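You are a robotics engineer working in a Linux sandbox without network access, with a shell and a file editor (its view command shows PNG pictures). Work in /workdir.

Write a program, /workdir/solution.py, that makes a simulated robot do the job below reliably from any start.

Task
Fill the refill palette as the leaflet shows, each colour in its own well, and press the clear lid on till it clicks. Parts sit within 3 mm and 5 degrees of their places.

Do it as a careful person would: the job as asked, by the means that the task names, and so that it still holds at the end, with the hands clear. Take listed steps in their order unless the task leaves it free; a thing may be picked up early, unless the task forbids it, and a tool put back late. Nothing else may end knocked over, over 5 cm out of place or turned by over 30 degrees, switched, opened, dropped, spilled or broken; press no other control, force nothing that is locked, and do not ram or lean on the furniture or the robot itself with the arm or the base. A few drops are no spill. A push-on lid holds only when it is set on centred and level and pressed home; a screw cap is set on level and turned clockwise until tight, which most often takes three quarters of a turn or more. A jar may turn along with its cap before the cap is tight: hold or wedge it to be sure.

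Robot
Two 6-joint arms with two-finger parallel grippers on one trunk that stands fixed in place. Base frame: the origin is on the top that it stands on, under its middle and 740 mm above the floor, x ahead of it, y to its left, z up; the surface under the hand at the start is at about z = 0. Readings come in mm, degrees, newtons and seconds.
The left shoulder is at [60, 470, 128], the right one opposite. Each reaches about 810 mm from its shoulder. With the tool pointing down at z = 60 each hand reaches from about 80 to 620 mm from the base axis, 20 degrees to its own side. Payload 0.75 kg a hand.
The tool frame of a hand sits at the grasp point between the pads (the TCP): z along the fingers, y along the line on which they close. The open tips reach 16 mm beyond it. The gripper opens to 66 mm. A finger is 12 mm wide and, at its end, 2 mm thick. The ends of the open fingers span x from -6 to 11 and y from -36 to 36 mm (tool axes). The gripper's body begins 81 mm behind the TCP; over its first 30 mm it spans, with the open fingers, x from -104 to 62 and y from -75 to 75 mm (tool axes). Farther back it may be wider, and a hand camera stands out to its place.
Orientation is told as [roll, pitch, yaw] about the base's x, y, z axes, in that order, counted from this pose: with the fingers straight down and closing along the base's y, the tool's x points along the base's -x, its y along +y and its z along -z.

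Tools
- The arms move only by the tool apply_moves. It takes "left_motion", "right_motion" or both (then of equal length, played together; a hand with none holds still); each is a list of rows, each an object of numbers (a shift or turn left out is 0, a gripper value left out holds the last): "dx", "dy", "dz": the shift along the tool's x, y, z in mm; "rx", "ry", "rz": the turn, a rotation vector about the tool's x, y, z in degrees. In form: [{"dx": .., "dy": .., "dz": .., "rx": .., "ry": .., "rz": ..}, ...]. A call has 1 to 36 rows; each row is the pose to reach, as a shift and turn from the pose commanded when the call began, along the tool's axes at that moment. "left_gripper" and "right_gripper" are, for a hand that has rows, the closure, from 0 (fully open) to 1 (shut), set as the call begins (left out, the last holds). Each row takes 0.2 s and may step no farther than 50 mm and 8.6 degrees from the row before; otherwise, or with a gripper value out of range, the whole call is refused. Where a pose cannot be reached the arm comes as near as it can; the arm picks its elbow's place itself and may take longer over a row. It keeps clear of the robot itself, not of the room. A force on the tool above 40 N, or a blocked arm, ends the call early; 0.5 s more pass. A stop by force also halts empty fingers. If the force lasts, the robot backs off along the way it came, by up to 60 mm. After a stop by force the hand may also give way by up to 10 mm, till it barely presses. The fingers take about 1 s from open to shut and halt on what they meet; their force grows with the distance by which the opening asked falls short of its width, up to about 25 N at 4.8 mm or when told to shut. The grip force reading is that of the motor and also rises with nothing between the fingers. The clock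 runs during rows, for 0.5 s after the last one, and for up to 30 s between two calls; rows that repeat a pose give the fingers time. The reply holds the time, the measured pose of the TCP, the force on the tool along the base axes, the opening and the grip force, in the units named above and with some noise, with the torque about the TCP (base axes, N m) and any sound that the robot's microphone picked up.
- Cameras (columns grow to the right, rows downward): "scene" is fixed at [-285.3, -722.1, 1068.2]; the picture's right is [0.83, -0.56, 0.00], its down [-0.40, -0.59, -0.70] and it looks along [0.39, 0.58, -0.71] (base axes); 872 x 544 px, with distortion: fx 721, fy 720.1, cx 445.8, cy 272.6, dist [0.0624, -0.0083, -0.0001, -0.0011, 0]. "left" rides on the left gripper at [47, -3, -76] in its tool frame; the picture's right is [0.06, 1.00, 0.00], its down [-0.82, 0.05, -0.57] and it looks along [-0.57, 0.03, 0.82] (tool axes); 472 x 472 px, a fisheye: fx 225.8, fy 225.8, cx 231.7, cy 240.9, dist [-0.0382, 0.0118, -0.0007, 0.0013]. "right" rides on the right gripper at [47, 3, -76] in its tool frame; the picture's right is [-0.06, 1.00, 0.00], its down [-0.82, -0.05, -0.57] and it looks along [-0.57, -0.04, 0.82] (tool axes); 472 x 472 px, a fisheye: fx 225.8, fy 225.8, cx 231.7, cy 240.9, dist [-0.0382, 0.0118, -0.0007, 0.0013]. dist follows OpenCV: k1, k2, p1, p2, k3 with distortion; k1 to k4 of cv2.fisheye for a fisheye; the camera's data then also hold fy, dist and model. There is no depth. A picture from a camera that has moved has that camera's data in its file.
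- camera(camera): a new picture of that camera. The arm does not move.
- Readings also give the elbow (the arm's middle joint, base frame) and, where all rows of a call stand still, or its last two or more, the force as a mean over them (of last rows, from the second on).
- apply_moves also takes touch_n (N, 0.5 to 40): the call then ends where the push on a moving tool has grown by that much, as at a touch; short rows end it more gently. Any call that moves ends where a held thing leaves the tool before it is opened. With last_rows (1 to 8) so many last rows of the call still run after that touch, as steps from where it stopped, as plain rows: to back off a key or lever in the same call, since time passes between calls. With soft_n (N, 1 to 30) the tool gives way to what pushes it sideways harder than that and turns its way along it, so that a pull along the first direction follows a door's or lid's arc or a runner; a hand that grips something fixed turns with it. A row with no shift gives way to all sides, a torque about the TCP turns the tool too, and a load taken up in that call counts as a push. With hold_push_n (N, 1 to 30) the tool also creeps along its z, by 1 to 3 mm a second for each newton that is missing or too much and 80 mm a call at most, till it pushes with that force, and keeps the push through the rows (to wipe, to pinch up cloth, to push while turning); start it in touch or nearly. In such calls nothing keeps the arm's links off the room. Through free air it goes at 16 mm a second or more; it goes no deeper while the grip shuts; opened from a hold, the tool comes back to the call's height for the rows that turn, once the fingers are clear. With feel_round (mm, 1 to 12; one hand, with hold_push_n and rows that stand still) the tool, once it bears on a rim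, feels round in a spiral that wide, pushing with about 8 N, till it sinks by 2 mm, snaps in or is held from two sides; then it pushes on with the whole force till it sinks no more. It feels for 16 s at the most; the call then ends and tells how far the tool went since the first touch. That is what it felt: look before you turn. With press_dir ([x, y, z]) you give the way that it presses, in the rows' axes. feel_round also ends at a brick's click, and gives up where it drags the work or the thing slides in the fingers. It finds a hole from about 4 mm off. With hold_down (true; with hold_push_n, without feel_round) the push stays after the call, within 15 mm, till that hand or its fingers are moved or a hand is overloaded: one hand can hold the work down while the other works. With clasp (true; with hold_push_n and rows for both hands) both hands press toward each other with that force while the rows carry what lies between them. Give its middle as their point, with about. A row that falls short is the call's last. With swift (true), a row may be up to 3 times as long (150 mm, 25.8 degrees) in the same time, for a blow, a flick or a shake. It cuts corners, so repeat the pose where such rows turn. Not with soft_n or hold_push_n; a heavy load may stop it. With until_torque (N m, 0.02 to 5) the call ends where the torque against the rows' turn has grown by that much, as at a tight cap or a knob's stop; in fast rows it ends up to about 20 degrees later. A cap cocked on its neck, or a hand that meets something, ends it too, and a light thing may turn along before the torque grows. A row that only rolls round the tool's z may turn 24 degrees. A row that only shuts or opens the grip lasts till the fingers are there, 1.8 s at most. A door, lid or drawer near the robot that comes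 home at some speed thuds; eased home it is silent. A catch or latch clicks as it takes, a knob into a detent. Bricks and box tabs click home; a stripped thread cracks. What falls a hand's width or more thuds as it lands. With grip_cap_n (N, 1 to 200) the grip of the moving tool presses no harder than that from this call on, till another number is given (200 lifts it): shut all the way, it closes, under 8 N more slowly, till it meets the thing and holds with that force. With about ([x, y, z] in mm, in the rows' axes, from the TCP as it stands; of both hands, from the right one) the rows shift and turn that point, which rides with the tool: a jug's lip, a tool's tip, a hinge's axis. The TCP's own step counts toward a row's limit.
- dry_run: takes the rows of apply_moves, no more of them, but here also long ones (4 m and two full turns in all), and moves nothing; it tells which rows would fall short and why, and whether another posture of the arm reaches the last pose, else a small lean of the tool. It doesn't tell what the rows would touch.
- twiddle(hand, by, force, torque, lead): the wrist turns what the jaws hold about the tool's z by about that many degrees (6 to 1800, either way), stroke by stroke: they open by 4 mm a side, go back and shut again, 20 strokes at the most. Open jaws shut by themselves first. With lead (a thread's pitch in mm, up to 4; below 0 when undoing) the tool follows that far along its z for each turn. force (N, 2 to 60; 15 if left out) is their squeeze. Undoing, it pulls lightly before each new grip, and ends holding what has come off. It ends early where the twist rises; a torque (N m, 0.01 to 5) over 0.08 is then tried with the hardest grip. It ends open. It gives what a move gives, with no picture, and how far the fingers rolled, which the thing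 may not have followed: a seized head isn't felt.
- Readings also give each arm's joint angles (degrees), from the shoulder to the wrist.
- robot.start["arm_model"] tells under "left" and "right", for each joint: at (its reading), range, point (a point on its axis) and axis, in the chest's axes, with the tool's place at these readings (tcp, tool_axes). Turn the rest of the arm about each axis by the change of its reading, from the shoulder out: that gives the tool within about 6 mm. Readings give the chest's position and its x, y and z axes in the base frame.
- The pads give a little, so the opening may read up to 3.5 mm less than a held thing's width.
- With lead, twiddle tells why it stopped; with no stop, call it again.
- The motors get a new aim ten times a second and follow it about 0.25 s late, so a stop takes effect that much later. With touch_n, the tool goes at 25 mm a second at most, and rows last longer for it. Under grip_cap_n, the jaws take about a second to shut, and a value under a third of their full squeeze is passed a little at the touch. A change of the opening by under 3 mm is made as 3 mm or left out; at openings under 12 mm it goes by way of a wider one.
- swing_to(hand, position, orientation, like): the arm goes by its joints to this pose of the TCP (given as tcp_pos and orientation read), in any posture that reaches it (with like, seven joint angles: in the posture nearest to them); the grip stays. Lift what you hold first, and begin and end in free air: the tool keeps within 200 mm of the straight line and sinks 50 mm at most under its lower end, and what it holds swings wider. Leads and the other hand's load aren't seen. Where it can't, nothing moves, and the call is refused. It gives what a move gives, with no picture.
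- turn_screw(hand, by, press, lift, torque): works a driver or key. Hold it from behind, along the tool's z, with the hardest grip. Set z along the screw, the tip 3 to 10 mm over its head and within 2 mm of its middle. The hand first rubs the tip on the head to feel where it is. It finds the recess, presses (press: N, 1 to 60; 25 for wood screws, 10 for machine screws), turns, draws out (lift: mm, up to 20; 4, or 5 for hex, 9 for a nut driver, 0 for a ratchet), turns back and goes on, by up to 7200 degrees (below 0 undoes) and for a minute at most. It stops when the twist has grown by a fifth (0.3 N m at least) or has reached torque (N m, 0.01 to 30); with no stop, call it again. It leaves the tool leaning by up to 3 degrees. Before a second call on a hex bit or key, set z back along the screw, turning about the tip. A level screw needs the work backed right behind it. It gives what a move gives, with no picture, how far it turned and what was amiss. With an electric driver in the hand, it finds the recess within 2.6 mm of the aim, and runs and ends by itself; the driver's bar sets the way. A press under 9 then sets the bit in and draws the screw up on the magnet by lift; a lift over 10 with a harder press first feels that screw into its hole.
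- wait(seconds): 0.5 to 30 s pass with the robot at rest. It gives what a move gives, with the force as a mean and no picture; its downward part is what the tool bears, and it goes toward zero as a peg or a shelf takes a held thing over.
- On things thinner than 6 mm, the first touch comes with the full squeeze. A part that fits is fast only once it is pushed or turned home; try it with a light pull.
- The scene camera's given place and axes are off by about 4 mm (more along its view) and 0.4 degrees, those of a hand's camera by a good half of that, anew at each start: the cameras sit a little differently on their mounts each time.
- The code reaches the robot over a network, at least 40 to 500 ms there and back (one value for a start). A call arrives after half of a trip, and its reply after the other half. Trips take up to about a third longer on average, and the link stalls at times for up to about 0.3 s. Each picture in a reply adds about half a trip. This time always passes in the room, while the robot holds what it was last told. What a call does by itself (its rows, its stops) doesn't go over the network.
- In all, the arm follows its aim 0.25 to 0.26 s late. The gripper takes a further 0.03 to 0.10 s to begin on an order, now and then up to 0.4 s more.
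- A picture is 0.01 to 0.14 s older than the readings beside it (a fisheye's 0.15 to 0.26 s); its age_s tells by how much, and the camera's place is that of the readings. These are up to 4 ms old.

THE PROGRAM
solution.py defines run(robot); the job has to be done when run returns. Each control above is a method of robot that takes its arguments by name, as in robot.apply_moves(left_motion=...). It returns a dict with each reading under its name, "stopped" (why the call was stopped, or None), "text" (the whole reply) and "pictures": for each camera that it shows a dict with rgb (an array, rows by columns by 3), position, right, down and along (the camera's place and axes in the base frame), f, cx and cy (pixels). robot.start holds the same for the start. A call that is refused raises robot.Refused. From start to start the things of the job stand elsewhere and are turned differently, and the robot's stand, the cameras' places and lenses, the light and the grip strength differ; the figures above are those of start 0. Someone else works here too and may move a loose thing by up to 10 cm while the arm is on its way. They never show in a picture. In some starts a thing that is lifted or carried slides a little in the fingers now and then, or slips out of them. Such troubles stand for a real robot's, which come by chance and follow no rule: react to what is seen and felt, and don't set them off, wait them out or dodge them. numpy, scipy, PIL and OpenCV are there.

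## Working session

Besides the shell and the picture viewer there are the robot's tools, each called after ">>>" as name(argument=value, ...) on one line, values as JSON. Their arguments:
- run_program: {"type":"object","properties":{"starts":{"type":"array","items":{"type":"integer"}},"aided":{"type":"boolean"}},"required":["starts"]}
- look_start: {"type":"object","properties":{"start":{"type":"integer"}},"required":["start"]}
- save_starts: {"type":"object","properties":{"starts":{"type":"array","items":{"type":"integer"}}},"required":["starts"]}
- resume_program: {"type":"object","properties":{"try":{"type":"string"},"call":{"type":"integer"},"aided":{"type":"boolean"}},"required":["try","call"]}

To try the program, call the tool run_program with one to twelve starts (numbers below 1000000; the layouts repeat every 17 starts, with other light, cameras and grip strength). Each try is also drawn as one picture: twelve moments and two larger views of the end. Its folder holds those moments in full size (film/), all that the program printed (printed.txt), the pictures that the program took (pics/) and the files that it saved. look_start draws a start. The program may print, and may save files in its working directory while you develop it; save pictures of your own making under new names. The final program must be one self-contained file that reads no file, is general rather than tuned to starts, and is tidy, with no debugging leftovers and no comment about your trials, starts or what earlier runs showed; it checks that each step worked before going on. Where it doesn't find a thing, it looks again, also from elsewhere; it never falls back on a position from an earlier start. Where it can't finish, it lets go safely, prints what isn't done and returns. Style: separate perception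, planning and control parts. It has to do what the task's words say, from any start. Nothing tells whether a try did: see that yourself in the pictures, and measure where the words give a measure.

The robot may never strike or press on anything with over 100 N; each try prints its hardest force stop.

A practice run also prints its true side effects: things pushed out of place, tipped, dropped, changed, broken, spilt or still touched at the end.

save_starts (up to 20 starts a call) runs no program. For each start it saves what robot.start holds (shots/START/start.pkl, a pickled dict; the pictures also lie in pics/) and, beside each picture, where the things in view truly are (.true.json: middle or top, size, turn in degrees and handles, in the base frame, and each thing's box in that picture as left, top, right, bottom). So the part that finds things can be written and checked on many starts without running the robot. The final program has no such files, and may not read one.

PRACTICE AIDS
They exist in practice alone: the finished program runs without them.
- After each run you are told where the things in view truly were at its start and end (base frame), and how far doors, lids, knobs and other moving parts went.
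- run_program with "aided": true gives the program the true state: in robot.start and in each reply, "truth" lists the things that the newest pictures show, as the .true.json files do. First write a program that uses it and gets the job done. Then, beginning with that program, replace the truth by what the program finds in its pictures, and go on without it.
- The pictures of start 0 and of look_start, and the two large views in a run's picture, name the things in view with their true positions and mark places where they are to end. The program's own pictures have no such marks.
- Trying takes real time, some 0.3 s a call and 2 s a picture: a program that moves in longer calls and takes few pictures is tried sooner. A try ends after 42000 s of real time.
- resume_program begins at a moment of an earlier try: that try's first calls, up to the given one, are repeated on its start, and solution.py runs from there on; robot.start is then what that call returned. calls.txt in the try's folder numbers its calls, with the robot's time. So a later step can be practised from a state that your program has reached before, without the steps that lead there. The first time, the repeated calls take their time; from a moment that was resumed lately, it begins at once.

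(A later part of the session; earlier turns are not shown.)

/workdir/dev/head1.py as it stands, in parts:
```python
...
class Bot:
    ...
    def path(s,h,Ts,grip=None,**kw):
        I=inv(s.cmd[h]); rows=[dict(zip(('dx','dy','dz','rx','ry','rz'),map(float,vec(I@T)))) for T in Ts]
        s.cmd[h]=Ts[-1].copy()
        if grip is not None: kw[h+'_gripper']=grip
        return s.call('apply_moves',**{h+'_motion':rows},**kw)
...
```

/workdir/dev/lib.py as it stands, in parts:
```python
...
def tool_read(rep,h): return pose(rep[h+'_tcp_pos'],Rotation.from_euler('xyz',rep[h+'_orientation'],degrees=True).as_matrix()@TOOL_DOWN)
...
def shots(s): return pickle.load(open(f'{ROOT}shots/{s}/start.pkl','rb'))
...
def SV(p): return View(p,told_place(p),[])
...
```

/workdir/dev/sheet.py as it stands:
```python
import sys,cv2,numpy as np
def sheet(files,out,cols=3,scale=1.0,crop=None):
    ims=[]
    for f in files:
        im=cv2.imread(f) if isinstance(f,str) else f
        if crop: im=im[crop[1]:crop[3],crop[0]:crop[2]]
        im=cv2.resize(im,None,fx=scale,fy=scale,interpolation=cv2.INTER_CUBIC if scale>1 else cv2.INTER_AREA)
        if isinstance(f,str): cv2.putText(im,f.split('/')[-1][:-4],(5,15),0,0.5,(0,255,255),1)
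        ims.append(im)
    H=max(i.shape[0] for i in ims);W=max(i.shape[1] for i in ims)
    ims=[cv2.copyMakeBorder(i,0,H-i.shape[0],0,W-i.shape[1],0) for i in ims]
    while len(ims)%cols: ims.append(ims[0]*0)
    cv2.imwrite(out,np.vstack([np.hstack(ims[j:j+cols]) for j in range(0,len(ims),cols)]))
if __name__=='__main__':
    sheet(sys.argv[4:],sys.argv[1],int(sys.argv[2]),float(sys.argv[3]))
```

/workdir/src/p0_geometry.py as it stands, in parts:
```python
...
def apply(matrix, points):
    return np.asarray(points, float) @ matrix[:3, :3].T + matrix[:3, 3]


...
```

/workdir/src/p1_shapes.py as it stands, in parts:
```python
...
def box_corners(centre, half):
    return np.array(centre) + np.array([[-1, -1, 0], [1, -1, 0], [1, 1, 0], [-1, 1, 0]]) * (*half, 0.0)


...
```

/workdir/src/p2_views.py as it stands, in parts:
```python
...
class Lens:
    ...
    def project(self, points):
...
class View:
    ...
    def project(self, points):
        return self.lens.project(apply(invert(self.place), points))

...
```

```bash
cd /workdir && cat src/p7*
```

```text
# ======================================================================================
# The job
# ======================================================================================

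WORK_AREA = ((20.0, 440.0), (-400.0, 480.0))
LEAFLET_AREA = ((330.0, 560.0), (-150.0, 260.0))
SHARED_AREA = ((80.0, 400.0), (-130.0, 130.0))
ATTEMPTS = 7
HOVER_HEIGHT = 16.0        # of the fingertips over their place on the part
SIGHT_HEIGHT = 27.0        # of a carried part over its seat
NUDGES = ((0.0, 0.0), (0.0, 0.0), (1.2, 0.0), (-1.2, 0.0), (0.0, 1.0), (0.0, -1.0))
PRESS_FORCES = (5.0, 10.0, 15.0, 19.0, 23.0, 27.0, 31.0)


class Unfinished(Exception):
    """Something can't be done, however often it is tried."""


class Worker:
    """Both arms, one at work while the other is parked, and the search for the things."""

    def __init__(self, robot):
        self.robot = robot
        self.scene = Scene()
        self.arm, self.idle_arm = Arm(robot, "right"), Arm(robot, "left")
        self.load = None

    def move(self, goal, opening=None):
        step = 42.0 if self.load is None else 30.0
        self.arm.travel(*route(self.scene, self.arm.tool, goal, self.load), step=step, opening=opening)

    def park(self):
        if not is_near(self.arm.tool, parked(self.arm), 30.0, 10.0):
            self.move(parked(self.arm))

    def use(self, arm):
        if arm is not self.arm:
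            self.park()
            self.arm, self.idle_arm = arm, self.arm

    def overview(self):
        self.park()
        picture = self.robot.camera(camera="scene")["pictures"]["scene"]
        return View(picture, told_place(picture), [])

    def views_from(self, poses_for):
        """Pictures from these poses of the arm at work and then, unless it holds something, of the other."""
        for arm in (self.arm, self.idle_arm) if self.load is None else (self.arm,):
            for tool in poses_for(arm, self.scene):
                self.use(arm)
                self.move(tool)
                yield arm.look()

    def survey(self):
        """Note roughly where everything lies."""
        scene, view = self.scene, self.overview()
        palette = search_palette(view, WORK_AREA, scene.contents(), ON_TABLE)
        scene.palette = None if palette is None else levelled(palette.pose, 0.0)
        self.study_leaflet(view)
        lid = search_part(view, CLEAR_LID, WORK_AREA, LID_REST, lambda guess: not scene.behind_leaflet(guess))
        scene.lid.pose = None if lid is None else levelled(at_height(view, LID, lid.pose, LID_REST), LID_REST)
        for part in scene.refills:
            matches = part_matches(view, part.kind, WORK_AREA, TRAY_FLOOR / 2, 6)
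            part.pose = next((guess for score, guess in matches if score > 0.3 and scene.in_the_open(guess)), None)

    def study_leaflet(self, view):
        """Give each refill its well, if the view shows which that is."""
        leaflet = search_leaflet(view, LEAFLET_AREA)
        if leaflet is not None:
            self.scene.leaflet = leaflet.pose
            wells = dict(zip(read_leaflet(view, leaflet.pose) or (), WELLS))
            for part in self.scene.refills:
                part.well = wells.get(part.kind)

    def wanted(self):
        """The refills that the leaflet shows, in the order of their wells."""
        return [part for well in WELLS for part in self.scene.refills if part.well is well]

    def read_leaflet(self):
        for _ in range(2):
            views = self.views_from(reading_views)
            while not self.wanted() and (view := next(views, None)) is not None:
                self.study_leaflet(view)
        if not self.wanted():
            raise Unfinished("the leaflet can't be read")

    def find_palette(self):
        for view in self.views_from(lookouts):
            fit = search_palette(view, about(view.eye, 260.0), self.scene.contents(), ANYHOW)
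            if fit is not None:
                self.scene.palette = levelled(fit.pose, 0.0)
                return
        raise Unfinished("the palette can't be found")

    def calibrate(self, arm):
        """Learn where this arm's camera and fingers truly are, by looking at the palette."""
        scene, camera_found = self.scene, False
        for _ in range(3):
            if scene.palette is None:
                self.find_palette()
            self.use(arm)
            anchor = scene.palette
            for tool in palette_views(arm, scene):
                self.move(tool, FULL_OPENING)
                camera_found = camera_found or arm.find_camera()
                fit = search_palette(arm.look(), about(scene.palette[:3, 3], 230.0), scene.contents(), ANYHOW)
                if fit is not None:
                    scene.palette = arm.calibration.add(arm.joints, fit, anchor)
            if len(arm.calibration.sightings) >= 3:
                return
            scene.palette = None
        raise Unfinished(f"the {arm.hand} hand's camera doesn't show the palette well")

    def sight_palette(self, view, but=None):
        fit = follow_palette(view, self.scene.palette, self.scene.contents(but))
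        if fit is not None:
            self.scene.palette = fit.pose
        return fit is not None

    def spot(self, view, part, area):
        """The part's pose in the area, in the open or else on top of something; None if it doesn't show."""
        scene = self.scene
        if part is scene.lid:
            fit = search_part(view, part.kind, area, LID_REST, lambda guess: not scene.behind_leaflet(guess))
            return None if fit is None else levelled(fit.pose, fit.pose[2, 3])
        for floor, allowed in ((TRAY_FLOOR, scene.in_the_open), (PALETTE_HEIGHT - 3.0, scene.on_palette),
                               (LID_REST + LID_DEPTH, lambda guess: scene.on_lid(guess) and not scene.at_knob(guess))):
            fit = search_part(view, part.kind, area, floor, allowed)
            if fit is not None:
                floor = 0.0 if stands_on_wood(view, part.kind.shape, fit.pose) else floor
                return levelled(at_height(view, part.kind.shape, fit.pose, floor), floor)
        return None

    def spot_neighbours(self, view, part):
        for other in self.scene.refills:
            if other is not part and other.seat is None:
                fit = search_part(view, other.kind, about(part.pose[:3, 3], 85.0), TRAY_FLOOR, self.scene.in_the_open)
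                if fit is not None:
                    other.pose = levelled(at_height(view, other.kind.shape, fit.pose, TRAY_FLOOR), TRAY_FLOOR)

    def hints(self, part):
        """Places where the part may lie: where it was last seen, then where a search from elsewhere finds it."""
        if part.pose is not None:
            yield part.pose
            self.move(lookout_over(self.arm, self.scene, self.arm.tool[:3, 3], yaw_of(self.arm.tool)))
            view = self.arm.look()
            yield self.spot(view, part, about(view.eye, 220.0))
        for view in self.views_from(lookouts):
            yield self.spot(view, part, about(view.eye, 220.0))
        for score, guess in part_matches(self.overview(), part.kind, WORK_AREA, TRAY_FLOOR, 3):
            yield guess if score > 0.2 else None

    def locate(self, part):
        """Bring a hand's camera straight over the part. Gives the place from which it was seen."""
        for hint in self.hints(part):
            for _ in range(3):
                part.pose = hint
                plan = None if hint is None else plan_taking((self.arm, self.idle_arm), self.scene, part)
                if plan is None:
                    break
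                arm, held, placed = plan
                self.use(arm)
                self.move(look_pose(placed @ invert(held)), part.kind.shape.grip_width + 2 * APPROACH_GAP)
                view = arm.look()
                hint = self.spot(view, part, about(placed[:3, 3], 140.0))
                if hint is not None and is_near(hint, placed, 22.0, 360.0):
                    part.pose = hint
                    self.spot_neighbours(view, part)
                    return view.eye
        part.pose = None
        raise Unfinished(f"the {part.kind.name} can't be found within reach")


class Job(Worker):
    """Taking the parts and putting them in place."""

    def holding(self):
        return -4.0 < self.arm.opening - self.load.part.kind.shape.grip_width < 1.5

    def pick_up(self, part):
        first_eye, arm, shape = self.locate(part), self.arm, part.kind.shape
        plan = plan_taking((arm,), self.scene, part)
        if plan is None:
            raise Setback("it lies out of this arm's reach")
        _, held, placed = plan
        self.move(raised(placed @ invert(held), HOVER_HEIGHT))
        view = arm.look()
        fit = track_part(view, part.kind, placed, LYING, (9, 6, 4, 2, 2))
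        if fit is None:
            raise Setback("it no longer lies where it was seen")
        part.pose = resting_pose(view, shape, fit.pose, first_eye, placed)
        grasp = part.pose @ invert(held)
        arm.travel(raised(grasp, 4.0))
        arm.settle(grasp, FINGERTIP, 1.2, 2.0, 4.0)
        if arm.sink(FINGERTIP, apply(grasp, FINGERTIP)[2], 0.8) > 2.5:
            part.blocked += (yaw_of(grasp),)
            raise Setback("the fingers don't get down beside it")
        lying = invert(arm.tool) @ part.pose
        arm.grip(0.0)
        self.load = Load(part, pose((lying[0, 3], 0.0, lying[2, 3]), lying[:3, :3]), part.pose)
        if not self.holding() or not self.sight_load(arm.look(), precise=True):
            raise Setback("the fingers didn't close on it")
        arm.travel(raised(arm.tool, CARRY_HEIGHT))

    def sight_load(self, view, precise=False, height=None):
        """Measure how the part sits in the fingers. Its height is taken as known, but for the lid's."""
        load, kind = self.load, self.load.part.kind
        expected = self.arm.tool @ load.held
        fit = track_part(view, kind, expected, IN_HAND)
        if fit is None or not (kind.shape is LID or shows_whole(kind.shape, fit)):
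            fit = search_part(view, kind, about(expected[:3, 3], 45.0), expected[2, 3],
                              lambda guess: is_near(guess, expected, 25.0, 360.0))
        if fit is None:
            return False
        seen = nearest_alike(fit.pose, expected, kind.shape)
        if kind.shape is not LID:
            seen = at_height(view, kind.shape, seen, expected[2, 3] if height is None else height)
            rotation = turn((0.0, 0.0, wrap(yaw_of(seen) - yaw_of(expected)))) @ expected[:3, :3]
            load.held = invert(self.arm.tool) @ pose(seen[:3, 3], rotation)
        elif precise or np.any(np.abs(pose_change(seen, expected)) > LID_NOISE):
            load.held = invert(self.arm.tool) @ seen
        return True

    def sight_both(self, height=None):
        """Measure the carried part and the palette below it in one picture."""
        if not self.holding():
            raise Setback("it slipped out of the fingers")
        view, shape = self.arm.look(), self.load.part.kind.shape
        self.sight_load(view, height=height)
        if shape is not LID:
            view = view.without(apply(self.arm.tool @ self.load.held, outline(shape)))
        if not self.sight_palette(view):
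            self.find_palette()

    def line_up(self, nudge):
        """Come to rest with the part just over its well. Gives its pose when seated; None if out of reach."""
        arm, load, shape = self.arm, self.load, self.load.part.kind.shape
        twist = min(5.0, 22.0 / shape.half[0]) if shape.period else 5.0
        seat = last_goal = None
        for _ in range(9):
            target = None if seat is None else self.scene.palette @ seat @ pose((*nudge, 0.0))
            if target is None or not is_near(arm.tool @ load.held, target, 6.0, 6.0):
                seat, last_goal = plan_placing(arm, self.scene, load.part, load.held), None
                if seat is None:
                    return None
                self.move(raised(self.scene.palette @ seat @ invert(load.held), SIGHT_HEIGHT))
            else:
                goal = target @ invert(load.held)
                if arm.tool[2, 3] > goal[2, 3] + shape.seat_depth + 9.0:
                    arm.travel(raised(goal, shape.seat_depth + 6.0))
                arm.settle(raised(goal, shape.seat_depth - 1.0), load.held[:3, 3], 0.5, twist, 6.0)
                if shape is LID or (last_goal is not None and is_near(goal, last_goal, 1.5, 3 * twist)):
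                    return target
                last_goal = goal
            self.sight_both()
        raise Setback("it can't be lined up with its place")

    def lower_refill(self, target):
        """Whether the refill went into its well. If it stands on the rim, that tells how deep it hangs."""
        point, depth = self.load.held[:3, 3], self.load.part.kind.shape.seat_depth
        rim = target[2, 3] + depth
        if self.arm.sink(point, rim - 3.5, 1.3) < 1.8 and self.arm.sink(point, target[2, 3] - 1.0, 0.5) < depth - 0.7:
            return True
        self.sight_both(height=rim)
        return False

    def press_lid(self, target):
        """Whether the lid clicked on, or else holds so fast that the palette rises with it."""
        arm, point = self.arm, self.load.held[:3, 3]
        arm.sink(point, target[2, 3] + 1.0, 1.0)
        if arm.press(PRESS_FORCES) and apply(arm.tool, point)[2] < target[2, 3] + 3.0:
            return True
        arm.travel(raised(arm.tool, 9.0))
        fit = follow_palette(arm.look(), self.scene.palette, self.scene.contents(), LYING)
        if fit is None or fit.pose[2, 3] < self.scene.palette[2, 3] + 4.0:
            return False
        arm.sink(point, target[2, 3], 0.8)
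        return True

    def release(self):
        load, arm = self.load, self.arm
        load.part.pose = arm.tool @ load.held
        load.part.pose = levelled(load.part.pose, load.part.pose[2, 3])
        arm.grip(load.part.kind.shape.grip_width + 2 * RELEASE_GAP)
        self.load = None
        arm.travel(raised(arm.tool, HOVER_HEIGHT + 4.0))

    def set_down(self, spot):
        tool = spot @ invert(self.load.held)
        self.move(raised(tool, 9.0))
        self.arm.sink(self.load.held[:3, 3], spot[2, 3] - 1.0, 0.8)
        self.release()

    def hand_over(self):
        """Set the load down where the other arm can take it."""
        arm = self.arm
        for x in (190.0, 320.0):
            self.move(lookout_over(arm, self.scene, (x, 0.0), 0.0))
            spot = plan_handover(arm, self.idle_arm, self.scene, self.load, bare_table(arm.look(), SHARED_AREA))
            if spot is not None:
                self.set_down(spot)
                return
        raise Setback("its place is out of reach and there is no room to hand it over")

    def check_seated(self, part):
        """Look at a refill that was just let go from two sides, to see that it lies flat in its well."""
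        arm, shape, sights = self.arm, part.kind.shape, []
        let_go = raised(arm.tool, -HOVER_HEIGHT)
        for tool in (None, within_reach(arm, look_pose(let_go))):
            if tool is not None:
                arm.travel(tool)
            view = arm.look()
            fit = track_part(view, part.kind, part.pose, LYING) if self.sight_palette(view, part.well) else None
            if fit is None:
                raise Setback("it doesn't show in its well")
            sights.append((apply(invert(self.scene.palette), view.eye), invert(self.scene.palette) @ fit.pose))
        seen = crossing(sights, shape)
        seat = nearest_alike(well_pose(part.well), seen, shape)
        if not is_near(levelled(seen, 0.0), seat, 2.8, 4.5) or seen[2, 3] > seat[2, 3] + shape.seat_depth / 2 + 0.5:
            raise Setback("it doesn't lie flat in its well")
        part.seat = levelled(seen, seat[2, 3])

    def put_in_place(self, part):
        """One attempt. Gives whether the part is in place, as it isn't when it had to be handed over."""
        self.pick_up(part)
        for nudge in NUDGES:
            target = self.line_up(nudge)
            if target is None:
                self.hand_over()
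                return False
            if self.press_lid(target) if part is self.scene.lid else self.lower_refill(target):
                self.release()
                if part is not self.scene.lid:
                    self.check_seated(part)
                return True
        raise Setback("it doesn't go in")

    def recover(self):
        """Get the hand clear, with whatever it still holds put back."""
        self.arm.take_up()
        if self.load is not None and self.holding():
            self.set_down(self.load.origin)
        elif self.load is not None:
            self.release()

    def retry(self, what, step):
        """Repeat a step till it gives anything but False."""
        reason = None
        for _ in range(ATTEMPTS):
            try:
                if reason is not None:
                    self.recover()
                    reason = None
                if step() is not False:
                    return
            except (Setback, self.robot.Refused) as setback:
                reason = setback
                print(f"Setback with {what}: {reason}.")
        raise Unfinished(f"{what} took too many attempts")

    def check_all(self):
        """Forget the seats of refills that no longer show in them."""
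        missing = [part for part in self.wanted() if part.seat is not None]
        for tool in palette_views(self.arm, self.scene):
            self.move(tool)
            view = self.arm.look()
            if self.sight_palette(view):
                missing = [part for part in missing if not shows_at(view, part.kind, self.scene.palette @ part.seat)]
            if not missing:
                break
        for part in missing:
            part.pose, part.seat = self.scene.palette @ part.seat, None

    def clear_away(self):
        self.recover()
        self.park()

    def prepare(self):
        self.idle_arm.take_up()
        self.arm.take_up()
        self.use(self.idle_arm)
        self.survey()
        for arm in (self.idle_arm, self.arm):
            if len(arm.calibration.sightings) < 3:
                self.calibrate(arm)
        self.read_leaflet()
        if self.scene.lid.pose is None:
            self.locate(self.scene.lid)

    def fill(self):
        """Put in all the refills that can be put in. Gives what stood in the way of the others."""
        troubles = {}
        for _ in range(3):
            for part in self.wanted():
                if part.seat is None and part not in troubles:
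                    try:
                        self.retry(f"the {part.kind.name}", lambda: self.put_in_place(part))
                    except Unfinished as trouble:
                        troubles[part] = str(trouble)
                        self.retry("letting go", self.recover)
            self.retry("the check of the wells", self.check_all)
            if all(part.seat is not None or part in troubles for part in self.wanted()):
                break
        return [troubles.get(part, f"the {part.kind.name} doesn't stay in its well")
                for part in self.wanted() if part.seat is None]

    def do(self):
        self.retry("the first look round", self.prepare)
        troubles = self.fill()
        if troubles:
            raise Unfinished("; ".join(troubles) + "; so the lid is left off")
        self.retry("the lid", lambda: self.put_in_place(self.scene.lid))


def run(robot):
    job = Job(robot)
    try:
        job.do()
        print("The palette is filled and its lid is on.")
    except Unfinished as trouble:
        print(f"Not done: {trouble}.")
    try:
        job.retry("clearing the hands away", job.clear_away)
    except Unfinished as trouble:
        print(f"Not done: {trouble}.")
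```

```bash
cd /workdir && cat src/p2* src/p3*
```

```text
# ======================================================================================
# Perception: pictures and the fitting of edges
# ======================================================================================

GAMMA = 2.2
FISHEYE_FIELD = 1.06                    # radius of the lit circle over the focal length
WOOD_TINT = np.array([0.17, 0.28])      # log(red / green) and log(green / blue) of the table, roughly
BARE_TABLE = ((30.0, 400.0), (-450.0, 450.0))


class Lens:
    def __init__(self, picture):
        self.focal = np.array([picture["f"], picture["fy"]])
        self.centre = np.array([picture["cx"], picture["cy"]])
        self.k = np.array(picture["dist"])
        self.fisheye = picture["model"] == "fisheye"
        self.size = picture["rgb"].shape[:2]

    def project(self, points):
        k = self.k
        if self.fisheye:
            radius = np.hypot(points[..., 0], points[..., 1]) + 1e-12
            angle = np.arctan2(radius, points[..., 2])
            a2 = angle * angle
            scale = angle * (1 + a2 * (k[0] + a2 * (k[1] + a2 * (k[2] + a2 * k[3])))) / radius
            return points[..., :2] * scale[..., None] * self.focal + self.centre
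        depth = np.maximum(points[..., 2], 1e-3)
        x, y = np.clip(points[..., 0] / depth, -1.2, 1.2), np.clip(points[..., 1] / depth, -1.2, 1.2)
        r2 = x * x + y * y
        scale = 1 + r2 * (k[0] + r2 * (k[1] + r2 * k[4]))
        return np.stack([x * scale + 2 * k[2] * x * y + k[3] * (r2 + 2 * x * x),
                         y * scale + k[2] * (r2 + 2 * y * y) + 2 * k[3] * x * y], axis=-1) * self.focal + self.centre

    def free_pixels(self, mount=None, opening=0.0):
        """Pixels that show the room, not the lens's rim or the hand that carries the camera."""
        free = np.zeros(self.size, np.uint8)
        free[2:-2, 2:-2] = 1
        if self.fisheye:
            rows, columns = np.indices(self.size)
            radius = np.hypot(columns - self.centre[0], rows - self.centre[1])
            free[(radius > FISHEYE_FIELD * self.focal[0]) | (rows > self.centre[1] + 0.7 * self.focal[1])] = 0
        if mount is not None:
            corners = FINGER_COVER + (0.0, opening / 2, 0.0)
            rim = np.linspace(corners, np.roll(corners, -1, axis=0), 8, axis=1).reshape(-1, 3)
            for side in (-1, 1):
                pixels = self.project(apply(invert(mount), rim * (1, side, 1)))
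                cv2.fillPoly(free, [np.round(pixels).astype(np.int32)], 0)
        return free


def told_place(picture):
    return pose(picture["position"], nearest_rotation([picture["right"], picture["down"], picture["along"]]))


def grid(x_range, y_range, z, step):
    x, y = np.meshgrid(np.arange(*x_range, step), np.arange(*y_range, step))
    return np.stack([x, y, np.full_like(x, z)], axis=-1)


def look_up(image, pixels, interpolation=cv2.INTER_LINEAR):
    flat = pixels.reshape(len(pixels), -1, 2).astype(np.float32)
    return cv2.remap(image, flat, None, interpolation).reshape(pixels.shape[:-1] + image.shape[2:])


def tint_of(colours):
    logs = np.log(np.maximum(colours, 1e-3))
    return logs[..., :2] - logs[..., 1:]


class View:
    """A picture with the camera's place. Its colours are scaled so that the table is (1, 1, 1).

    tables collects the table's colour from each picture of one camera; their median is used.
    """

    def __init__(self, picture, place, tables, mount=None, opening=0.0):
        self.lens = Lens(picture)
        self.place = place
        self.eye = place[:3, 3]
        self.free = self.lens.free_pixels(mount, opening)
        self.image = cv2.GaussianBlur(picture["rgb"].astype(np.float32) ** GAMMA, (0, 0), 0.6) ** (1 / GAMMA)
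        tables.append(self._table_colour())
        self.image /= np.median(tables, axis=0)
        self.brightest = 255.0 / np.median(tables, axis=0)

    def _table_colour(self):
        colours, seen = self.colours(grid(*BARE_TABLE, 0.0, 4.0))
        colours = colours[seen]
        if len(colours) < 100:
            colours = self.image[self.free > 0][::20]
        colours = colours[colours.mean(axis=1) >= 0.6 * np.percentile(colours.mean(axis=1), 90)]
        tints, tint = tint_of(colours), WOOD_TINT
        for width in (0.12, 0.08, 0.05, 0.04):
            weights = np.exp(-0.5 * np.sum((tints - tint) ** 2, axis=1) / width ** 2) + 1e-9
            tint = weights @ tints / weights.sum()
        level = np.percentile(colours[weights >= 0.3 * weights.max(), 1], 70)
        return max(level, 1.0) * np.exp([tint[0], 0.0, -tint[1]]).astype(np.float32)

    def project(self, points):
        return self.lens.project(apply(invert(self.place), points))

    def shows(self, pixels):
        return look_up(self.free, pixels, cv2.INTER_NEAREST) > 0

    def colours(self, points):
        pixels = self.project(points)
        return look_up(self.image, pixels), self.shows(pixels)

    def without(self, outline):
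        """The same view, blind to whatever lies within these points."""
        view = copy.copy(self)
        view.free = self.free.copy()
        hull = cv2.convexHull(np.round(self.project(outline)).astype(np.int32))
        cv2.fillPoly(view.free, [hull], 0)
        return view


@dataclass
class Fit:
    pose: np.ndarray
    count: int          # number of edge points that lie on an edge of the picture
    support: float      # their share of those in view
    shares: list        # the same for each of the edges
    doubt: np.ndarray   # standard deviation of the shifts and turns along the thing's own axes


def contrast(profiles, mark):
    """How strongly the mark shows along each profile, but for six samples at either end."""
    if mark.style == "face":
        distance = np.linalg.norm(profiles - profiles[:, :3].mean(axis=1, keepdims=True), axis=-1)
        first_change = np.clip(1.3 - distance[:, :-12] / (distance[:, 12:] + 1e-3), 0.0, 1.0)
        return (distance[:, 8:-4] - distance[:, 4:-8]) * first_change
    signal = profiles @ np.array(mark.cue, np.float32)
    if mark.style == "line":
        return signal[:, 6:-6] - np.maximum(signal[:, :-12], signal[:, 12:])
    return signal[:, 8:-4] - signal[:, 4:-8]


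def find_edges(view, edges, reach):
    """Search across each edge point. Gives the pixels found, the directions, and which are in view and found."""
    pixels = view.project(edges.points)
    along = unit(view.project(edges.points + 0.1 * edges.tangents) - pixels)
    across = np.stack([-along[:, 1], along[:, 0]], axis=1)
    step = 0.25
    offsets = np.arange(-reach - 7 * step, reach + 7.5 * step, step)
    line = pixels[:, None] + across[:, None] * offsets[None, :, None]
    profiles = sum(look_up(view.image, line + side * along[:, None]) for side in (-1, 0, 1)) / 3
    offsets, rows = offsets[6:-6], np.arange(len(pixels))
    seen = contrast(profiles, edges.mark)
    peak = np.argmax(seen * (1 - 0.4 * (offsets / reach) ** 2), axis=1).clip(1, len(offsets) - 2)
    strong = seen[rows, peak] > edges.mark.least
    # Blur mixes light, so the edge lies where the change is steepest once the picture's gamma is undone.
    light = contrast(profiles ** GAMMA, edges.mark)
    for _ in range(4):
        peak = (peak + np.argmax([light[rows, peak + i] for i in (-1, 0, 1)], axis=0) - 1).clip(1, len(offsets) - 2)
    before, top, after = (light[rows, peak + i] for i in (-1, 0, 1))
    offset = offsets[peak] + step * np.clip(0.5 * (before - after) / np.minimum(before - 2 * top + after, -1e-9), -1, 1)
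    found = pixels + across * offset[:, None]
    in_view = view.shows(pixels)
    return found, across, in_view, in_view & view.shows(found) & strong & (np.abs(offset) < reach)


def fit_edges(view, edges_for, guess, spread, reaches, expected=None):
    """Move a thing from the guessed pose till its edges lie on those of the picture.

    edges_for gives the edges as seen from an eye in the thing's frame; spread is the standard deviation
    of its pose about the expected one; reaches are the search widths, in pixels, of the rounds.
    """
    expected = guess if expected is None else expected
    state, weight = to_vector(invert(expected) @ guess), 1 / np.asarray(spread, float) ** 2
    for reach in reaches:
        placed = expected @ from_vector(state)
        model = edges_for(apply(invert(placed), view.eye))
        points = np.vstack([edges.points for edges in model])
        searches = [find_edges(view, edges.moved(placed), reach) for edges in model]
        found, across, in_view, good = (np.concatenate(column) for column in zip(*searches))

        def misses(v):
            return np.sum((view.project(apply(expected @ from_vector(v), points)) - found) * across, axis=1)

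        tolerance = max(0.4, reach / 4)
        slope = np.stack([misses(state + d) - misses(state) for d in 0.01 * np.eye(6)], axis=1) / 0.01
        for _ in range(6):
            miss = misses(state)
            trust = good / (1 + (miss / tolerance) ** 2) / (2 * tolerance) ** 2
            information = slope.T @ (slope * trust[:, None]) + np.diag(weight)
            state = state - np.linalg.solve(information, slope.T @ (trust * miss) + weight * state)
    met = good & (np.abs(misses(state)) < 0.7)
    owner = np.repeat(np.arange(len(model)), [len(edges.points) for edges in model])
    shares = np.bincount(owner, met) / np.maximum(np.bincount(owner, in_view), 1)
    return Fit(expected @ from_vector(state), int(met.sum()), met.sum() / max(in_view.sum(), 1), list(shares),
               np.sqrt(np.diag(np.linalg.inv(information))))


def find_mount(picture, told_mount, opening):
    """The camera's true place on the hand, from the fingers in its picture; None if they don't show well."""
    view = View(picture, told_place(picture), [])
    at_camera = pose(told_mount[:3, 3])
    model = [edges.moved(invert(at_camera)) for edges in finger_edges(opening)]
    guess = view.place @ invert(told_mount) @ at_camera
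    fit = fit_edges(view, lambda eye: model, guess, (2.5, 2.5, 3.0, 0.4, 0.4, 0.4), (14, 10, 6, 3, 2, 2))
    return at_camera @ invert(fit.pose) @ view.place if fit.support > 0.7 else None
# ======================================================================================
# Perception: finding and measuring the things
# ======================================================================================

# Standard deviations of a pose (shifts, then turns) before a picture is fitted.
ANYHOW = (30.0, 30.0, 15.0, 5.0, 5.0, 10.0)
ON_TABLE = (15.0, 15.0, 3.0, 0.5, 0.5, 10.0)
LYING = (6.0, 6.0, 6.0, 0.5, 0.5, 8.0)
IN_HAND = (3.0, 3.0, 6.0, 1.5, 1.5, 3.0)
AT_REST = (5.0, 5.0, 1.0, 0.2, 0.2, 3.0)

LID_NOISE = (1.0, 1.0, 3.0, 2.0, 2.0, 0.5)   # of the lid's pose, where only its clear walls show
WOOD = ((1.0, 1.0, 1.0),)
PRINT_HAZE = np.array([0.19, 0.21, 0.23])    # what the leaflet's drawing of the lid adds to the colours
PRINT_STRENGTH = 0.56


def about(centre, radius):
    return (centre[0] - radius, centre[0] + radius), (centre[1] - radius, centre[1] + radius)


def stencil(half, yaw, step, margin=0.0, is_round=False):
    """A thing's footprint, grown by the margin, as a kernel for a map with this step."""
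    reach = int(np.ceil((np.hypot(*half) + 12.0) / step))
    x, y = np.meshgrid(*[np.arange(-reach, reach + 1) * step] * 2)
    along, across = np.abs(np.stack([x, y], axis=-1) @ turn((0.0, 0.0, yaw))[:2, :2]).transpose(2, 0, 1)
    outside = np.hypot(x, y) - half[0] if is_round else np.maximum(along - half[0], across - half[1])
    return np.clip((margin - outside) / step + 0.5, 0.0, 1.0).astype(np.float32)


def covered_mean(values, seen, kernel):
    """Mean of the values in view under the kernel, and the share of it that is in view."""
    kernel = kernel / kernel.sum()
    share = cv2.filter2D(seen, -1, kernel, borderType=cv2.BORDER_CONSTANT)
    return cv2.filter2D(values * seen, -1, kernel, borderType=cv2.BORDER_CONSTANT) / np.maximum(share, 1e-3), share


def best_matches(like, seen, points, half, yaws, border, count, is_round=False):
    """Places where a footprint is like the thing and its border is not: (score, x, y, yaw), best first."""
    step = points[0, 1, 0] - points[0, 0, 0]
    like, seen = like.astype(np.float32), seen.astype(np.float32)
    scores = []
    for yaw in yaws:
        inside, inside_share = covered_mean(like, seen, stencil(half, yaw, step, -1.0, is_round))
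        ring = stencil(half, yaw, step, border, is_round) - stencil(half, yaw, step, 1.0, is_round)
        around, around_share = covered_mean(like, seen, ring)
        scores.append((inside - around) * np.clip(np.minimum(inside_share, around_share) / 0.5, 0.0, 1.0) ** 2)
    best, best_yaw = np.max(scores, axis=0), np.argmax(scores, axis=0)
    matches = []
    for _ in range(count):
        index = np.unravel_index(np.argmax(best), best.shape)
        if best[index] <= 0:
            break
        matches.append((float(best[index]), points[index][0], points[index][1], yaws[best_yaw[index]]))
        best[np.linalg.norm(points - points[index], axis=-1) < max(min(half), 12.0)] = 0.0
    return matches


def likeness(view, colours, references, shade=0.55):
    """From 0 to 1, how like one of the references each colour is; shade counts less than glare."""
    def features(values):
        level = values.mean(axis=-1, keepdims=True)
        return tint_of(values + 0.01 + 0.05 * level), np.log(level[..., 0] + 0.05)

    tint, level = features(colours)
    scores = []
    for reference in references:
        own_tint, own_level = features(np.minimum(reference, view.brightest))
        tint_miss = np.linalg.norm(tint - own_tint, axis=-1) / (0.045 + 0.2 * np.linalg.norm(own_tint))
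        level_miss = (level - own_level) / np.where(level < own_level, shade, 0.2)
        scores.append(np.exp(-0.5 * (tint_miss ** 2 + level_miss ** 2)))
    return np.max(scores, axis=0)


def bare_table(view, area):
    """Points of the table, and how far each is from anything that isn't bare wood in this view."""
    step = 3.0
    points = grid(*area, 0.0, step)
    colours, seen = view.colours(points)
    bare = cv2.medianBlur(np.uint8(seen & (likeness(view, colours, WOOD, shade=1.0) > 0.1)), 3)
    return points, step * cv2.distanceTransform(np.pad(bare, 1), cv2.DIST_L2, 3)[1:-1, 1:-1]


def track_palette(view, guess, contents, spread):
    return fit_edges(view, lambda eye: palette_edges(eye, *contents), guess, spread, (5, 3, 2, 2), levelled(guess, 0.0))


def search_palette(view, area, contents, spread):
    """The palette anywhere in the area, either way round; None if nothing there fits."""
    points = grid(*area, PALETTE_HEIGHT - 3.0, 3.0)
    colours, seen = view.colours(points)
    darkness = np.clip((0.6 - colours[..., 0]) / 0.25, 0.0, 1.0)
    fits = []
    for score, x, y, yaw in best_matches(darkness, seen, points, INSERT_HALF, np.arange(0, 180, 4), 11.0, 2):
        if score > 0.15:
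            rough = fit_edges(view, insert_edges, flat_pose(x, y, 0.0, yaw), spread, (20, 14, 9, 6, 4)).pose
            for half_turn in (0.0, 180.0):
                fits.append(track_palette(view, rough @ flat_pose(0.0, 0.0, 0.0, half_turn), contents, spread))
    best = max(fits, key=lambda fit: fit.count, default=None)
    return best if best is not None and best.support > 0.45 and best.count > 80 else None


def follow_palette(view, last, contents, spread=AT_REST):
    """The palette where it last lay, or else nearby; None if it doesn't show."""
    fits = [track_palette(view, last, contents, spread)]
    if fits[0].support < 0.65:
        found = search_palette(view, about(last[:3, 3], 230.0), contents, np.maximum(spread, (15, 15, 0, 0, 0, 8)))
        fits += [] if found is None else [found]
    best = max(fits, key=lambda fit: fit.count)
    return best if best.support > 0.45 and best.count > 60 else None


def face_colours(view, shape, placed):
    x, y = np.meshgrid(*(np.linspace(-0.55, 0.55, 7) * half for half in shape.face))
    colours, seen = view.colours(apply(placed, np.stack([x, y, np.full_like(x, shape.height)], axis=-1)))
    return colours[seen]


def track_part(view, kind, guess, spread, reaches=(6, 4, 3, 2, 2)):
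    """The part near the guessed pose; None unless its outline, and a refill's colour, show there."""
    if kind.shape is LID:
        fit = fit_edges(view, lambda eye: lid_edges(), guess, spread, reaches)
        return fit if fit.support > 0.35 and fit.count > 80 else None
    fit = fit_edges(view, lambda eye: face_edges(eye, kind.shape), guess, spread, reaches)
    colours = face_colours(view, kind.shape, fit.pose)
    if len(colours) < 10 or likeness(view, colours, kind.colours, shade=1.5).mean() < 0.25:
        return None
    return fit if fit.support > 0.45 and fit.count >= 12 else None


def standing_out(colours):
    """From 0 to 1, how much each colour of a map differs from the usual one around it."""
    usual = cv2.medianBlur(np.uint8(np.clip(100 * colours, 0, 255)), 37) / 100
    return np.clip(np.linalg.norm(colours - usual, axis=-1) / (0.25 * np.linalg.norm(usual, axis=-1) + 0.02), 0.0, 1.0)


def part_matches(view, kind, area, floor, count):
    """Places where the part's top, or the lid's knob, might lie by its colour: (score, pose), best first."""
    shape = kind.shape
    points = grid(*area, floor + shape.height - shape.face_depth / 3, 1.5)
    colours, seen = view.colours(points)
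    like = likeness(view, colours, kind.colours) * (standing_out(colours) if shape is LID else 1.0)
    is_round = shape in (ROUND_PAN, LID)
    yaws = np.zeros(1) if is_round else np.arange(0.0, shape.period, 10.0)
    matches = best_matches(like, seen, points, shape.face, yaws, 7.0, count, is_round)
    return [(score, flat_pose(x, y, floor, yaw)) for score, x, y, yaw in matches if score > 0.12]


def lid_about_knob(view, placed):
    """The pose turned so that most of the lid's rim shows."""
    def showing(turned):
        return sum(find_edges(view, edges.moved(turned), 2.5)[3].sum() for edges in lid_edges())

    return max((placed @ flat_pose(0.0, 0.0, 0.0, yaw) for yaw in range(0, 180, 2)), key=showing)


def shows_whole(shape, fit):
    """Whether a long thing's ends show, so that the fit can't have slid along it."""
    if shape is LID:
        return fit.count > 130 and np.sort(np.maximum(fit.shares[:4], fit.shares[4:]))[1] > 0.4
    return shape.period != 180.0 or min(fit.shares[:2]) > 0.25


def search_part(view, kind, area, floor, allowed):
    """The part anywhere in the area, lying at about this height; None if it doesn't show."""
    best_score, best = 0.0, None
    for score, guess in part_matches(view, kind, area, floor, 5):
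        if score > best_score and allowed(guess):
            guess = lid_about_knob(view, guess) if kind.shape is LID else guess
            fit = track_part(view, kind, guess, LYING, (5, 4, 3, 2, 2) if view.lens.fisheye else (2, 2))
            if fit is not None and shows_whole(kind.shape, fit) and score * fit.support > best_score:
                best_score, best = score * fit.support, fit
    return best


def at_height(view, shape, placed, z):
    """The pose, slid along the line of sight to this height."""
    ray = apply(placed, (0.0, 0.0, LID_LINE_HEIGHT if shape is LID else shape.height)) - view.eye
    return pose(ray * (z - placed[2, 3]) / ray[2]) @ placed


def stands_on_wood(view, shape, placed):
    around = box_edges((0.0, 0.0, 0.0), np.add(shape.half, 7.0), None, 3.0, 0.0)
    colours, seen = view.colours(apply(placed, np.vstack([side.points for side in around])))
    return np.sum(seen & (likeness(view, colours, WOOD, shade=1.5) > 0.1)) > 0.4 * seen.sum()


def crossing(sights, shape):
    """Where the part stands, from the (eye, pose) of two views: where their lines of sight to its top meet."""
    eyes = np.array([eye for eye, _ in sights])
    rays = unit(np.array([apply(placed, (0.0, 0.0, shape.height)) for _, placed in sights]) - eyes)
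    across = np.eye(3) - rays[:, :, None] * rays[:, None, :]
    top = np.linalg.solve(across.sum(axis=0), np.einsum("nij,nj->i", across, eyes))
    rotation = sights[-1][1][:3, :3]
    return pose(top - rotation[:, 2] * shape.height, rotation)


def resting_pose(view, shape, seen, first_eye, first):
    """Where the part lies, from this view and a first one, whose height was only that of the likely floor."""
    if shape is LID:
        return levelled(seen, seen[2, 3])
    height = crossing([(first_eye, first), (view.eye, seen)], shape)[2, 3]
    if abs(height - first[2, 3]) < 2.8 or height < 0:
        height = (height + first[2, 3]) / 2
    return levelled(at_height(view, shape, seen, height), height)


def shows_at(view, kind, placed):
    fit = track_part(view, kind, placed, LYING)
    return fit is not None and is_near(at_height(view, kind.shape, fit.pose, placed[2, 3]), placed, 2.5, 5.0)


def search_leaflet(view, area):
    """The leaflet with its lower edge anywhere in the area, facing the robot; None if it doesn't show."""
    step = 10.0
    feet = grid(*area, 0.0, step).reshape(-1, 1, 3)
    inside, outside = (np.vstack([side.points[::2] for side in leaflet_edges(margin)]) for margin in (-step, step))
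    best_score, best = 0.0, None
    for yaw in range(-126, -53, 3):
        facing = pose(rotation=turn((0.0, 0.0, yaw)) @ turn((LEAFLET_SLOPE, 0.0, 0.0)))
        (paper, seen), (beyond, seen_too) = (view.colours(feet + apply(facing, ring)) for ring in (inside, outside))
        scores = np.sum(np.clip(paper[..., 2] - beyond[..., 2], -0.2, 0.2) * seen * seen_too, axis=1)
        if scores.max() > best_score:
            best_score, best = scores.max(), pose(feet[np.argmax(scores), 0]) @ facing
    if best is None:
        return None
    fit = fit_edges(view, lambda eye: leaflet_edges(), best, (10.0, 5.0, 10.0, 1.0, 3.0, 1.0), (10, 7, 4, 3, 2))
    return fit if fit.support > 0.45 and fit.count > 20 else None


def read_leaflet(view, leaflet):
    """Which refill the view from above shows in each well; None if it isn't clear."""
    frame = box_edges((0.0, 0.0, 0.0), np.multiply(PALETTE_HALF, DIAGRAM_SCALE), PRINT_END, 4.0, 4.0)
    fit = fit_edges(view, lambda eye: frame, leaflet @ pose(DIAGRAM_CENTRE), (6.0, 6.0, 6.0, 1.0, 1.0, 2.0), (9, 6, 4, 2))
    margin = box_edges((0.0, 0.0, 0.0), np.multiply(PALETTE_HALF, DIAGRAM_SCALE) + 6.0, None, 4.0, 0.0)
    paper, seen = view.colours(apply(fit.pose, np.vstack([side.points for side in margin])))
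    if fit.support < 0.6 or seen.mean() < 0.6:
        return None
    light = np.median(paper[seen].mean(axis=1))
    misses = np.full((len(WELLS), len(REFILLS)), 9.0)
    for row, well in enumerate(WELLS):
        spots = grid(*about((well.x, well.y), 0.5 * well.shape.face[1]), 0.0, 1.0)
        colours, seen = view.colours(apply(fit.pose, spots * DIAGRAM_SCALE))
        if seen.mean() < 0.4:
            return None
        printed = np.median(colours[seen], axis=0) / light
        for column, kind in enumerate(REFILLS):
            if kind.shape is well.shape:
                misses[row, column] = np.linalg.norm(printed - PRINT_HAZE - PRINT_STRENGTH * np.array(kind.colours[0]))
    rows, columns = linear_sum_assignment(misses)
    if misses[rows, columns].max() > 0.22 or np.any(columns != misses.argmin(axis=1)):
        return None
    return [REFILLS[column] for column in columns]
```

```bash
cd /workdir && cat dev/build.sh dev/wrap.py dev/lib.py dev/x10.py
```

```text
#!/bin/bash
# build.sh [extra files...]: practice build; build.sh final: the plain program
cd /workdir
if [ "$1" = final ]; then python3 - <<'P'
import glob
open('solution.py','w').write('\n\n\n'.join(open(f).read().strip('\n') for f in sorted(glob.glob('src/p*.py')))+'\n')
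P
else for f in src/p*.py "$@" dev/wrap.py; do cat $f; echo; echo; done > solution.py; fi
python3 -c "import ast;ast.parse(open('solution.py').read())"; wc -l solution.py

# ---- practice logging (not part of the final program)
import pickle as _pickle, traceback as _tb, time as _time
_LOG=[];_NOTES=[]
import dataclasses as _dc
def _plain(x):
    if _dc.is_dataclass(x): return {f.name:_plain(getattr(x,f.name)) for f in _dc.fields(x)}
    if isinstance(x,(list,tuple)): return [_plain(y) for y in x]
    if isinstance(x,dict): return {k:_plain(y) for k,y in x.items()}
    if isinstance(x,np.ndarray): return x.copy()
    return x if isinstance(x,(int,float,str,bool,type(None),np.generic)) else type(x).__name__
def note(kind,**kw): _NOTES.append((len(_LOG)-1,kind,_plain(kw)))
class _Spy:
    def __init__(s,r):
        s._r=r;s.start=r.start;s.Refused=r.Refused;s._rec('start',{},r.start)
    def _rec(s,name,kw,rep):
        rep=dict(rep)
        if rep.get('pictures'):
            for p in rep['pictures'].values(): p['call']=len(_LOG)
            rep['pictures']={k:{a:(cv2.imencode('.png',b)[1] if a=='rgb' else b) for a,b in p.items()} for k,p in rep['pictures'].items()}
        _LOG.append((name,kw,rep))
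    def __getattr__(s,name):
        def call(**kw):
            rep=getattr(s._r,name)(**kw);s._rec(name,kw,rep);return rep
        return call
def _spy_fn(name,summary):
    f=globals()[name]
    def g(*a,**k):
        r=f(*a,**k);note(name,**summary(r,*a,**k));return r
    globals()[name]=g
def _spy_m(cls,name,summary,before=False):
    f=getattr(cls,name)
    def g(self,*a,**k):
        if before: note(name,**summary(None,self,*a,**k));return f(self,*a,**k)
        n=len(_LOG);r=f(self,*a,**k);note(name,calls=len(_LOG)-n,**summary(r,self,*a,**k));return r
    setattr(cls,name,g)
_spy_fn('track_part',lambda r,v,k,g,*a:dict(part=k.name,guess=g,fit=r))
_spy_fn('search_part',lambda r,v,k,area,floor,al:dict(part=k.name,area=area,floor=floor,fit=r))
_spy_fn('follow_palette',lambda r,v,last,c,*a:dict(last=last,fit=r,seated=[(LID.height and s.half,p) for s,p in c[1]]))
_spy_fn('crossing',lambda r,s,sh:dict(pose=r))
_spy_fn('resting_pose',lambda r,v,sh,seen,e,first:dict(pose=r,first=first,seen=seen))
_spy_m(Arm,'look',lambda r,s:dict(hand=s.hand,place=r.place,mount=s.mount,opening=s.opening,tool=s.tool))
_spy_m(Arm,'sink',lambda r,s,p,h,w:dict(left=r,height=h,at=apply(s.tool,p)))
_spy_m(Arm,'settle',lambda r,s,*a:dict())
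_spy_m(Arm,'press',lambda r,s,*a:dict(click=r,tool=s.tool))
_spy_m(Arm,'find_camera',lambda r,s:dict(ok=r))
_spy_m(Job,'calibrate',lambda r,s,a:dict(hand=a.hand,off=a.calibration.offsets,lift=a.calibration.lift,n=len(a.calibration.sightings),pal=s.scene.palette))
_spy_m(Job,'survey',lambda r,s:dict(pal=s.scene.palette,lid=s.scene.lid.pose,leaflet=s.scene.leaflet,hints={p.kind.name:p.pose for p in s.scene.refills},read=len(s.wanted())))
_spy_m(Job,'put_in_place',lambda r,s,p:dict(part=p.kind.name),True)
_spy_m(Job,'pick_up',lambda r,s,p:dict(part=p.kind.name,hand=s.arm.hand,held=s.load.held,opening=s.arm.opening))
_spy_m(Job,'line_up',lambda r,s,n:dict(target=r,held=s.load.held))
_spy_m(Job,'check_seated',lambda r,s,p:dict(seat=p.seat,well=well_pose(p.well)))
_spy_m(Job,'recover',lambda r,s:dict(),True)
_spy_m(Job,'hand_over',lambda r,s:dict(),True)
_run=run
def run(robot):
    t=_time.time()
    try: _run(_Spy(robot))
    except Exception: print(_tb.format_exc()[-1500:])
    finally:
        _pickle.dump((_LOG,_NOTES),open('log.pkl','wb'))
        print('calls',len(_LOG),'pics',sum(l[0]=='camera' for l in _LOG),'real',int(_time.time()-t),'cpu',int(_time.process_time()))
def truth(rep,name):
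    for t in rep['truth']:
        if name in t['name']: return t
"""Loads the program's parts (without the job) for offline work."""
import glob,pickle,json,sys,os
import numpy as np, cv2
np.set_printoptions(precision=2,suppress=True,linewidth=200)
ROOT='/workdir/'
for f in sorted(glob.glob(ROOT+'src/p*.py')): exec(compile(open(f).read(),f,'exec'))
from sheet import sheet
def tool_read(rep,h): return pose(rep[h+'_tcp_pos'],Rotation.from_euler('xyz',rep[h+'_orientation'],degrees=True).as_matrix()@TOOL_DOWN)
def show(view,g=0.7,k=200): return (np.clip(view.image*np.array([1.18,1,.76])*k/255*0.8,0,1)**g*255).astype(np.uint8)[...,::-1].copy()
def dots(im,px,col=(0,255,0),z=1,o=(0,0),r=1):
    for a in px:
        if np.all(np.abs(a)<5000): cv2.circle(im,tuple(int(x) for x in ((a-o+.5)*z-.5)*16),int(16*r),col,-1,cv2.LINE_AA,4)
def shots(s): return pickle.load(open(f'{ROOT}shots/{s}/start.pkl','rb'))
def truths(s):
    T={}
    for c in ('scene','left','right'):
        for t in json.load(open(f'{ROOT}shots/{s}/pics/000_{c}.true.json'))['things']: T[t['name']]=t
    return T
def load(run):
    L,N=pickle.load(open(f'{ROOT}runs/{run}/log.pkl','rb'))
    return L,N
def picture(L,i,h=None):
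    P=L[i][2]['pictures'];p=dict(P[h] if h else next(iter(P.values())));p['rgb']=cv2.imdecode(p['rgb'],1);return p
def tru(rep,name):
    for t in rep['truth']:
        if name in t['name']: return t
def overlay(v,T,model,z=1,crop=None):
    im=show(v)
    if z!=1: im=cv2.resize(im,None,fx=z,fy=z,interpolation=cv2.INTER_CUBIC)
    P=[]
    for e in model:
        e=e.moved(T);f,a,iv,g=find_edges(v,e,2);px=v.project(e.points);ok=g&(np.abs(((px-f)*a).sum(1))<.7)
        dots(im,px[ok],(0,255,0),z);dots(im,px[iv&~ok],(0,0,255),z);P.append(px)
    if crop:
        c=(np.vstack(P).mean(0)*z).astype(int);r=int(crop*z);im=cv2.copyMakeBorder(im,r,r,r,r,0)[max(c[1],0):max(c[1],0)+2*r,max(c[0],0):max(c[0],0)+2*r]
    return im
def kind(n): return CLEAR_LID if 'lid' in n else [k for k in REFILLS if k.name.split()[-1][:5] in n and k.name.split()[0][:4] in n][0]
_TB={}
def V(L,i,d):
    h=next(iter(L[i][2]['pictures']));key=(id(L),len(L),h)
    if key not in _TB:
        _TB[key]=[]
        for j in [j for j,l in enumerate(L) if l[0]=='camera' and h in l[2]['pictures']][:4]: p=picture(L,j);View(p,told_place(p),_TB[key])
    return View(picture(L,i),d['place'],_TB[key],d['mount'],d['opening'])
def SV(p): return View(p,told_place(p),[])
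def part_overlay(v,k,T,z=3,crop=70): return overlay(v,T,lid_edges() if k.shape is LID else face_edges(apply(invert(T),v.eye),k.shape),z,crop)
import sys;sys.path.insert(0,'/workdir/dev')
from lib import *
import time
for r in ('012_start1','012_start5'):
    L,N=load(r)
    for i,tag,d in N:
        if tag in('shut','lifted','carry25') and d['hand']=='right':
            k=kind(d['part']);f=track_part(V(L,i,d),k,d['tool']@d['held'],IN_HAND);print(k.name,tag,np.round(f.shares,2))
# planning on the true layouts
class R: pass
ORDER=['cream','gold','brown','teal','purple','black','pink','orange','brush','gloss']
for s in range(17):
    r=R();r.start=shots(s);A=[Arm(r,'left'),Arm(r,'right')];S=Scene();T=truths(s);t0=time.time()
    t=T['refill palette'];S.palette=flat_pose(*t['centre'][:2],0,t['yaw'])
    S.leaflet=search_leaflet(SV(r.start['pictures']['scene']),LEAFLET_AREA).pose
    t=T['clear palette lid'];S.lid.pose=flat_pose(*t['centre'][:2],8,t['yaw'])
    for p in S.refills:
        t=[t for n,t in T.items() if p.kind.name.split()[-1][:5] in n and p.kind.name.split()[0][:4] in n]
        if t and t[0]['centre'][1]>-500: p.pose=flat_pose(*t[0]['centre'][:2],4 if t[0]['centre'][2]>8 else 0,t[0]['yaw'])
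        for w,n in zip(WELLS,ORDER):
            if n in p.kind.name: p.well=w
    out=[]
    for p in [p for p in S.refills if p.well]+[S.lid]:
        pl=plan_taking(A,S,p)
        if pl is None: out.append(p.kind.name[:4]+':NONE');continue
        a,held,placed=pl;seat=plan_placing(a,S,p,held);tool=placed@invert(held)
        if seat is None: out.append(p.kind.name[:4]+':relay-'+a.hand)
        elif p is S.lid: out.append('lid:%s pitch %d yaw %d room %d turn %d'%(a.hand,tilt_of(held),yaw_of(held),a.chain.room(raised(S.palette@seat@invert(held),38)),wrap(yaw_of(S.palette@seat)-yaw_of(placed))))
        elif a.hand=='right' or p.kind.shape.period==180: out.append('%s:%s trunk %d'%(p.kind.name[:4],a.hand,trunk_gap(tool)))
        if seat is not None: p.seat=seat
    print(s,out,'%.0fs'%(time.time()-t0),[len(reading_views(a,S)) for a in A])
```

```bash
cd /workdir && cat > /tmp/a.py <<'E'
import sys;sys.path.insert(0,'/workdir/dev')
from lib import *
ims=[]
for s in (0,14,5):
    st=shots(s);v=SV(st['pictures']['scene']);im=st['pictures']['scene']['rgb'][...,::-1].copy()
    for h in ('left','right'):
        T=tool_read(st,h);z=3
        big=cv2.resize(im,None,fx=z,fy=z,interpolation=cv2.INTER_CUBIC)
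        for zz in (-81,-111):
            px=v.project(apply(T,box_corners((-21,0,zz),(83,75))))
            cv2.polylines(big,[((px+.5)*z).astype(np.int32)],True,(0,255,0),1)
        c=(v.project(apply(T,(0,0,-80.)))*z).astype(int)
        big=cv2.copyMakeBorder(big,240,240,240,240,0)
        ims.append(big[c[1]:c[1]+480,c[0]:c[0]+480])
cv2.imwrite('/tmp/a.png',np.vstack([np.hstack(ims[0::2]),np.hstack(ims[1::2])]))
E
python3 /tmp/a.py
```

```text
(no output)
```

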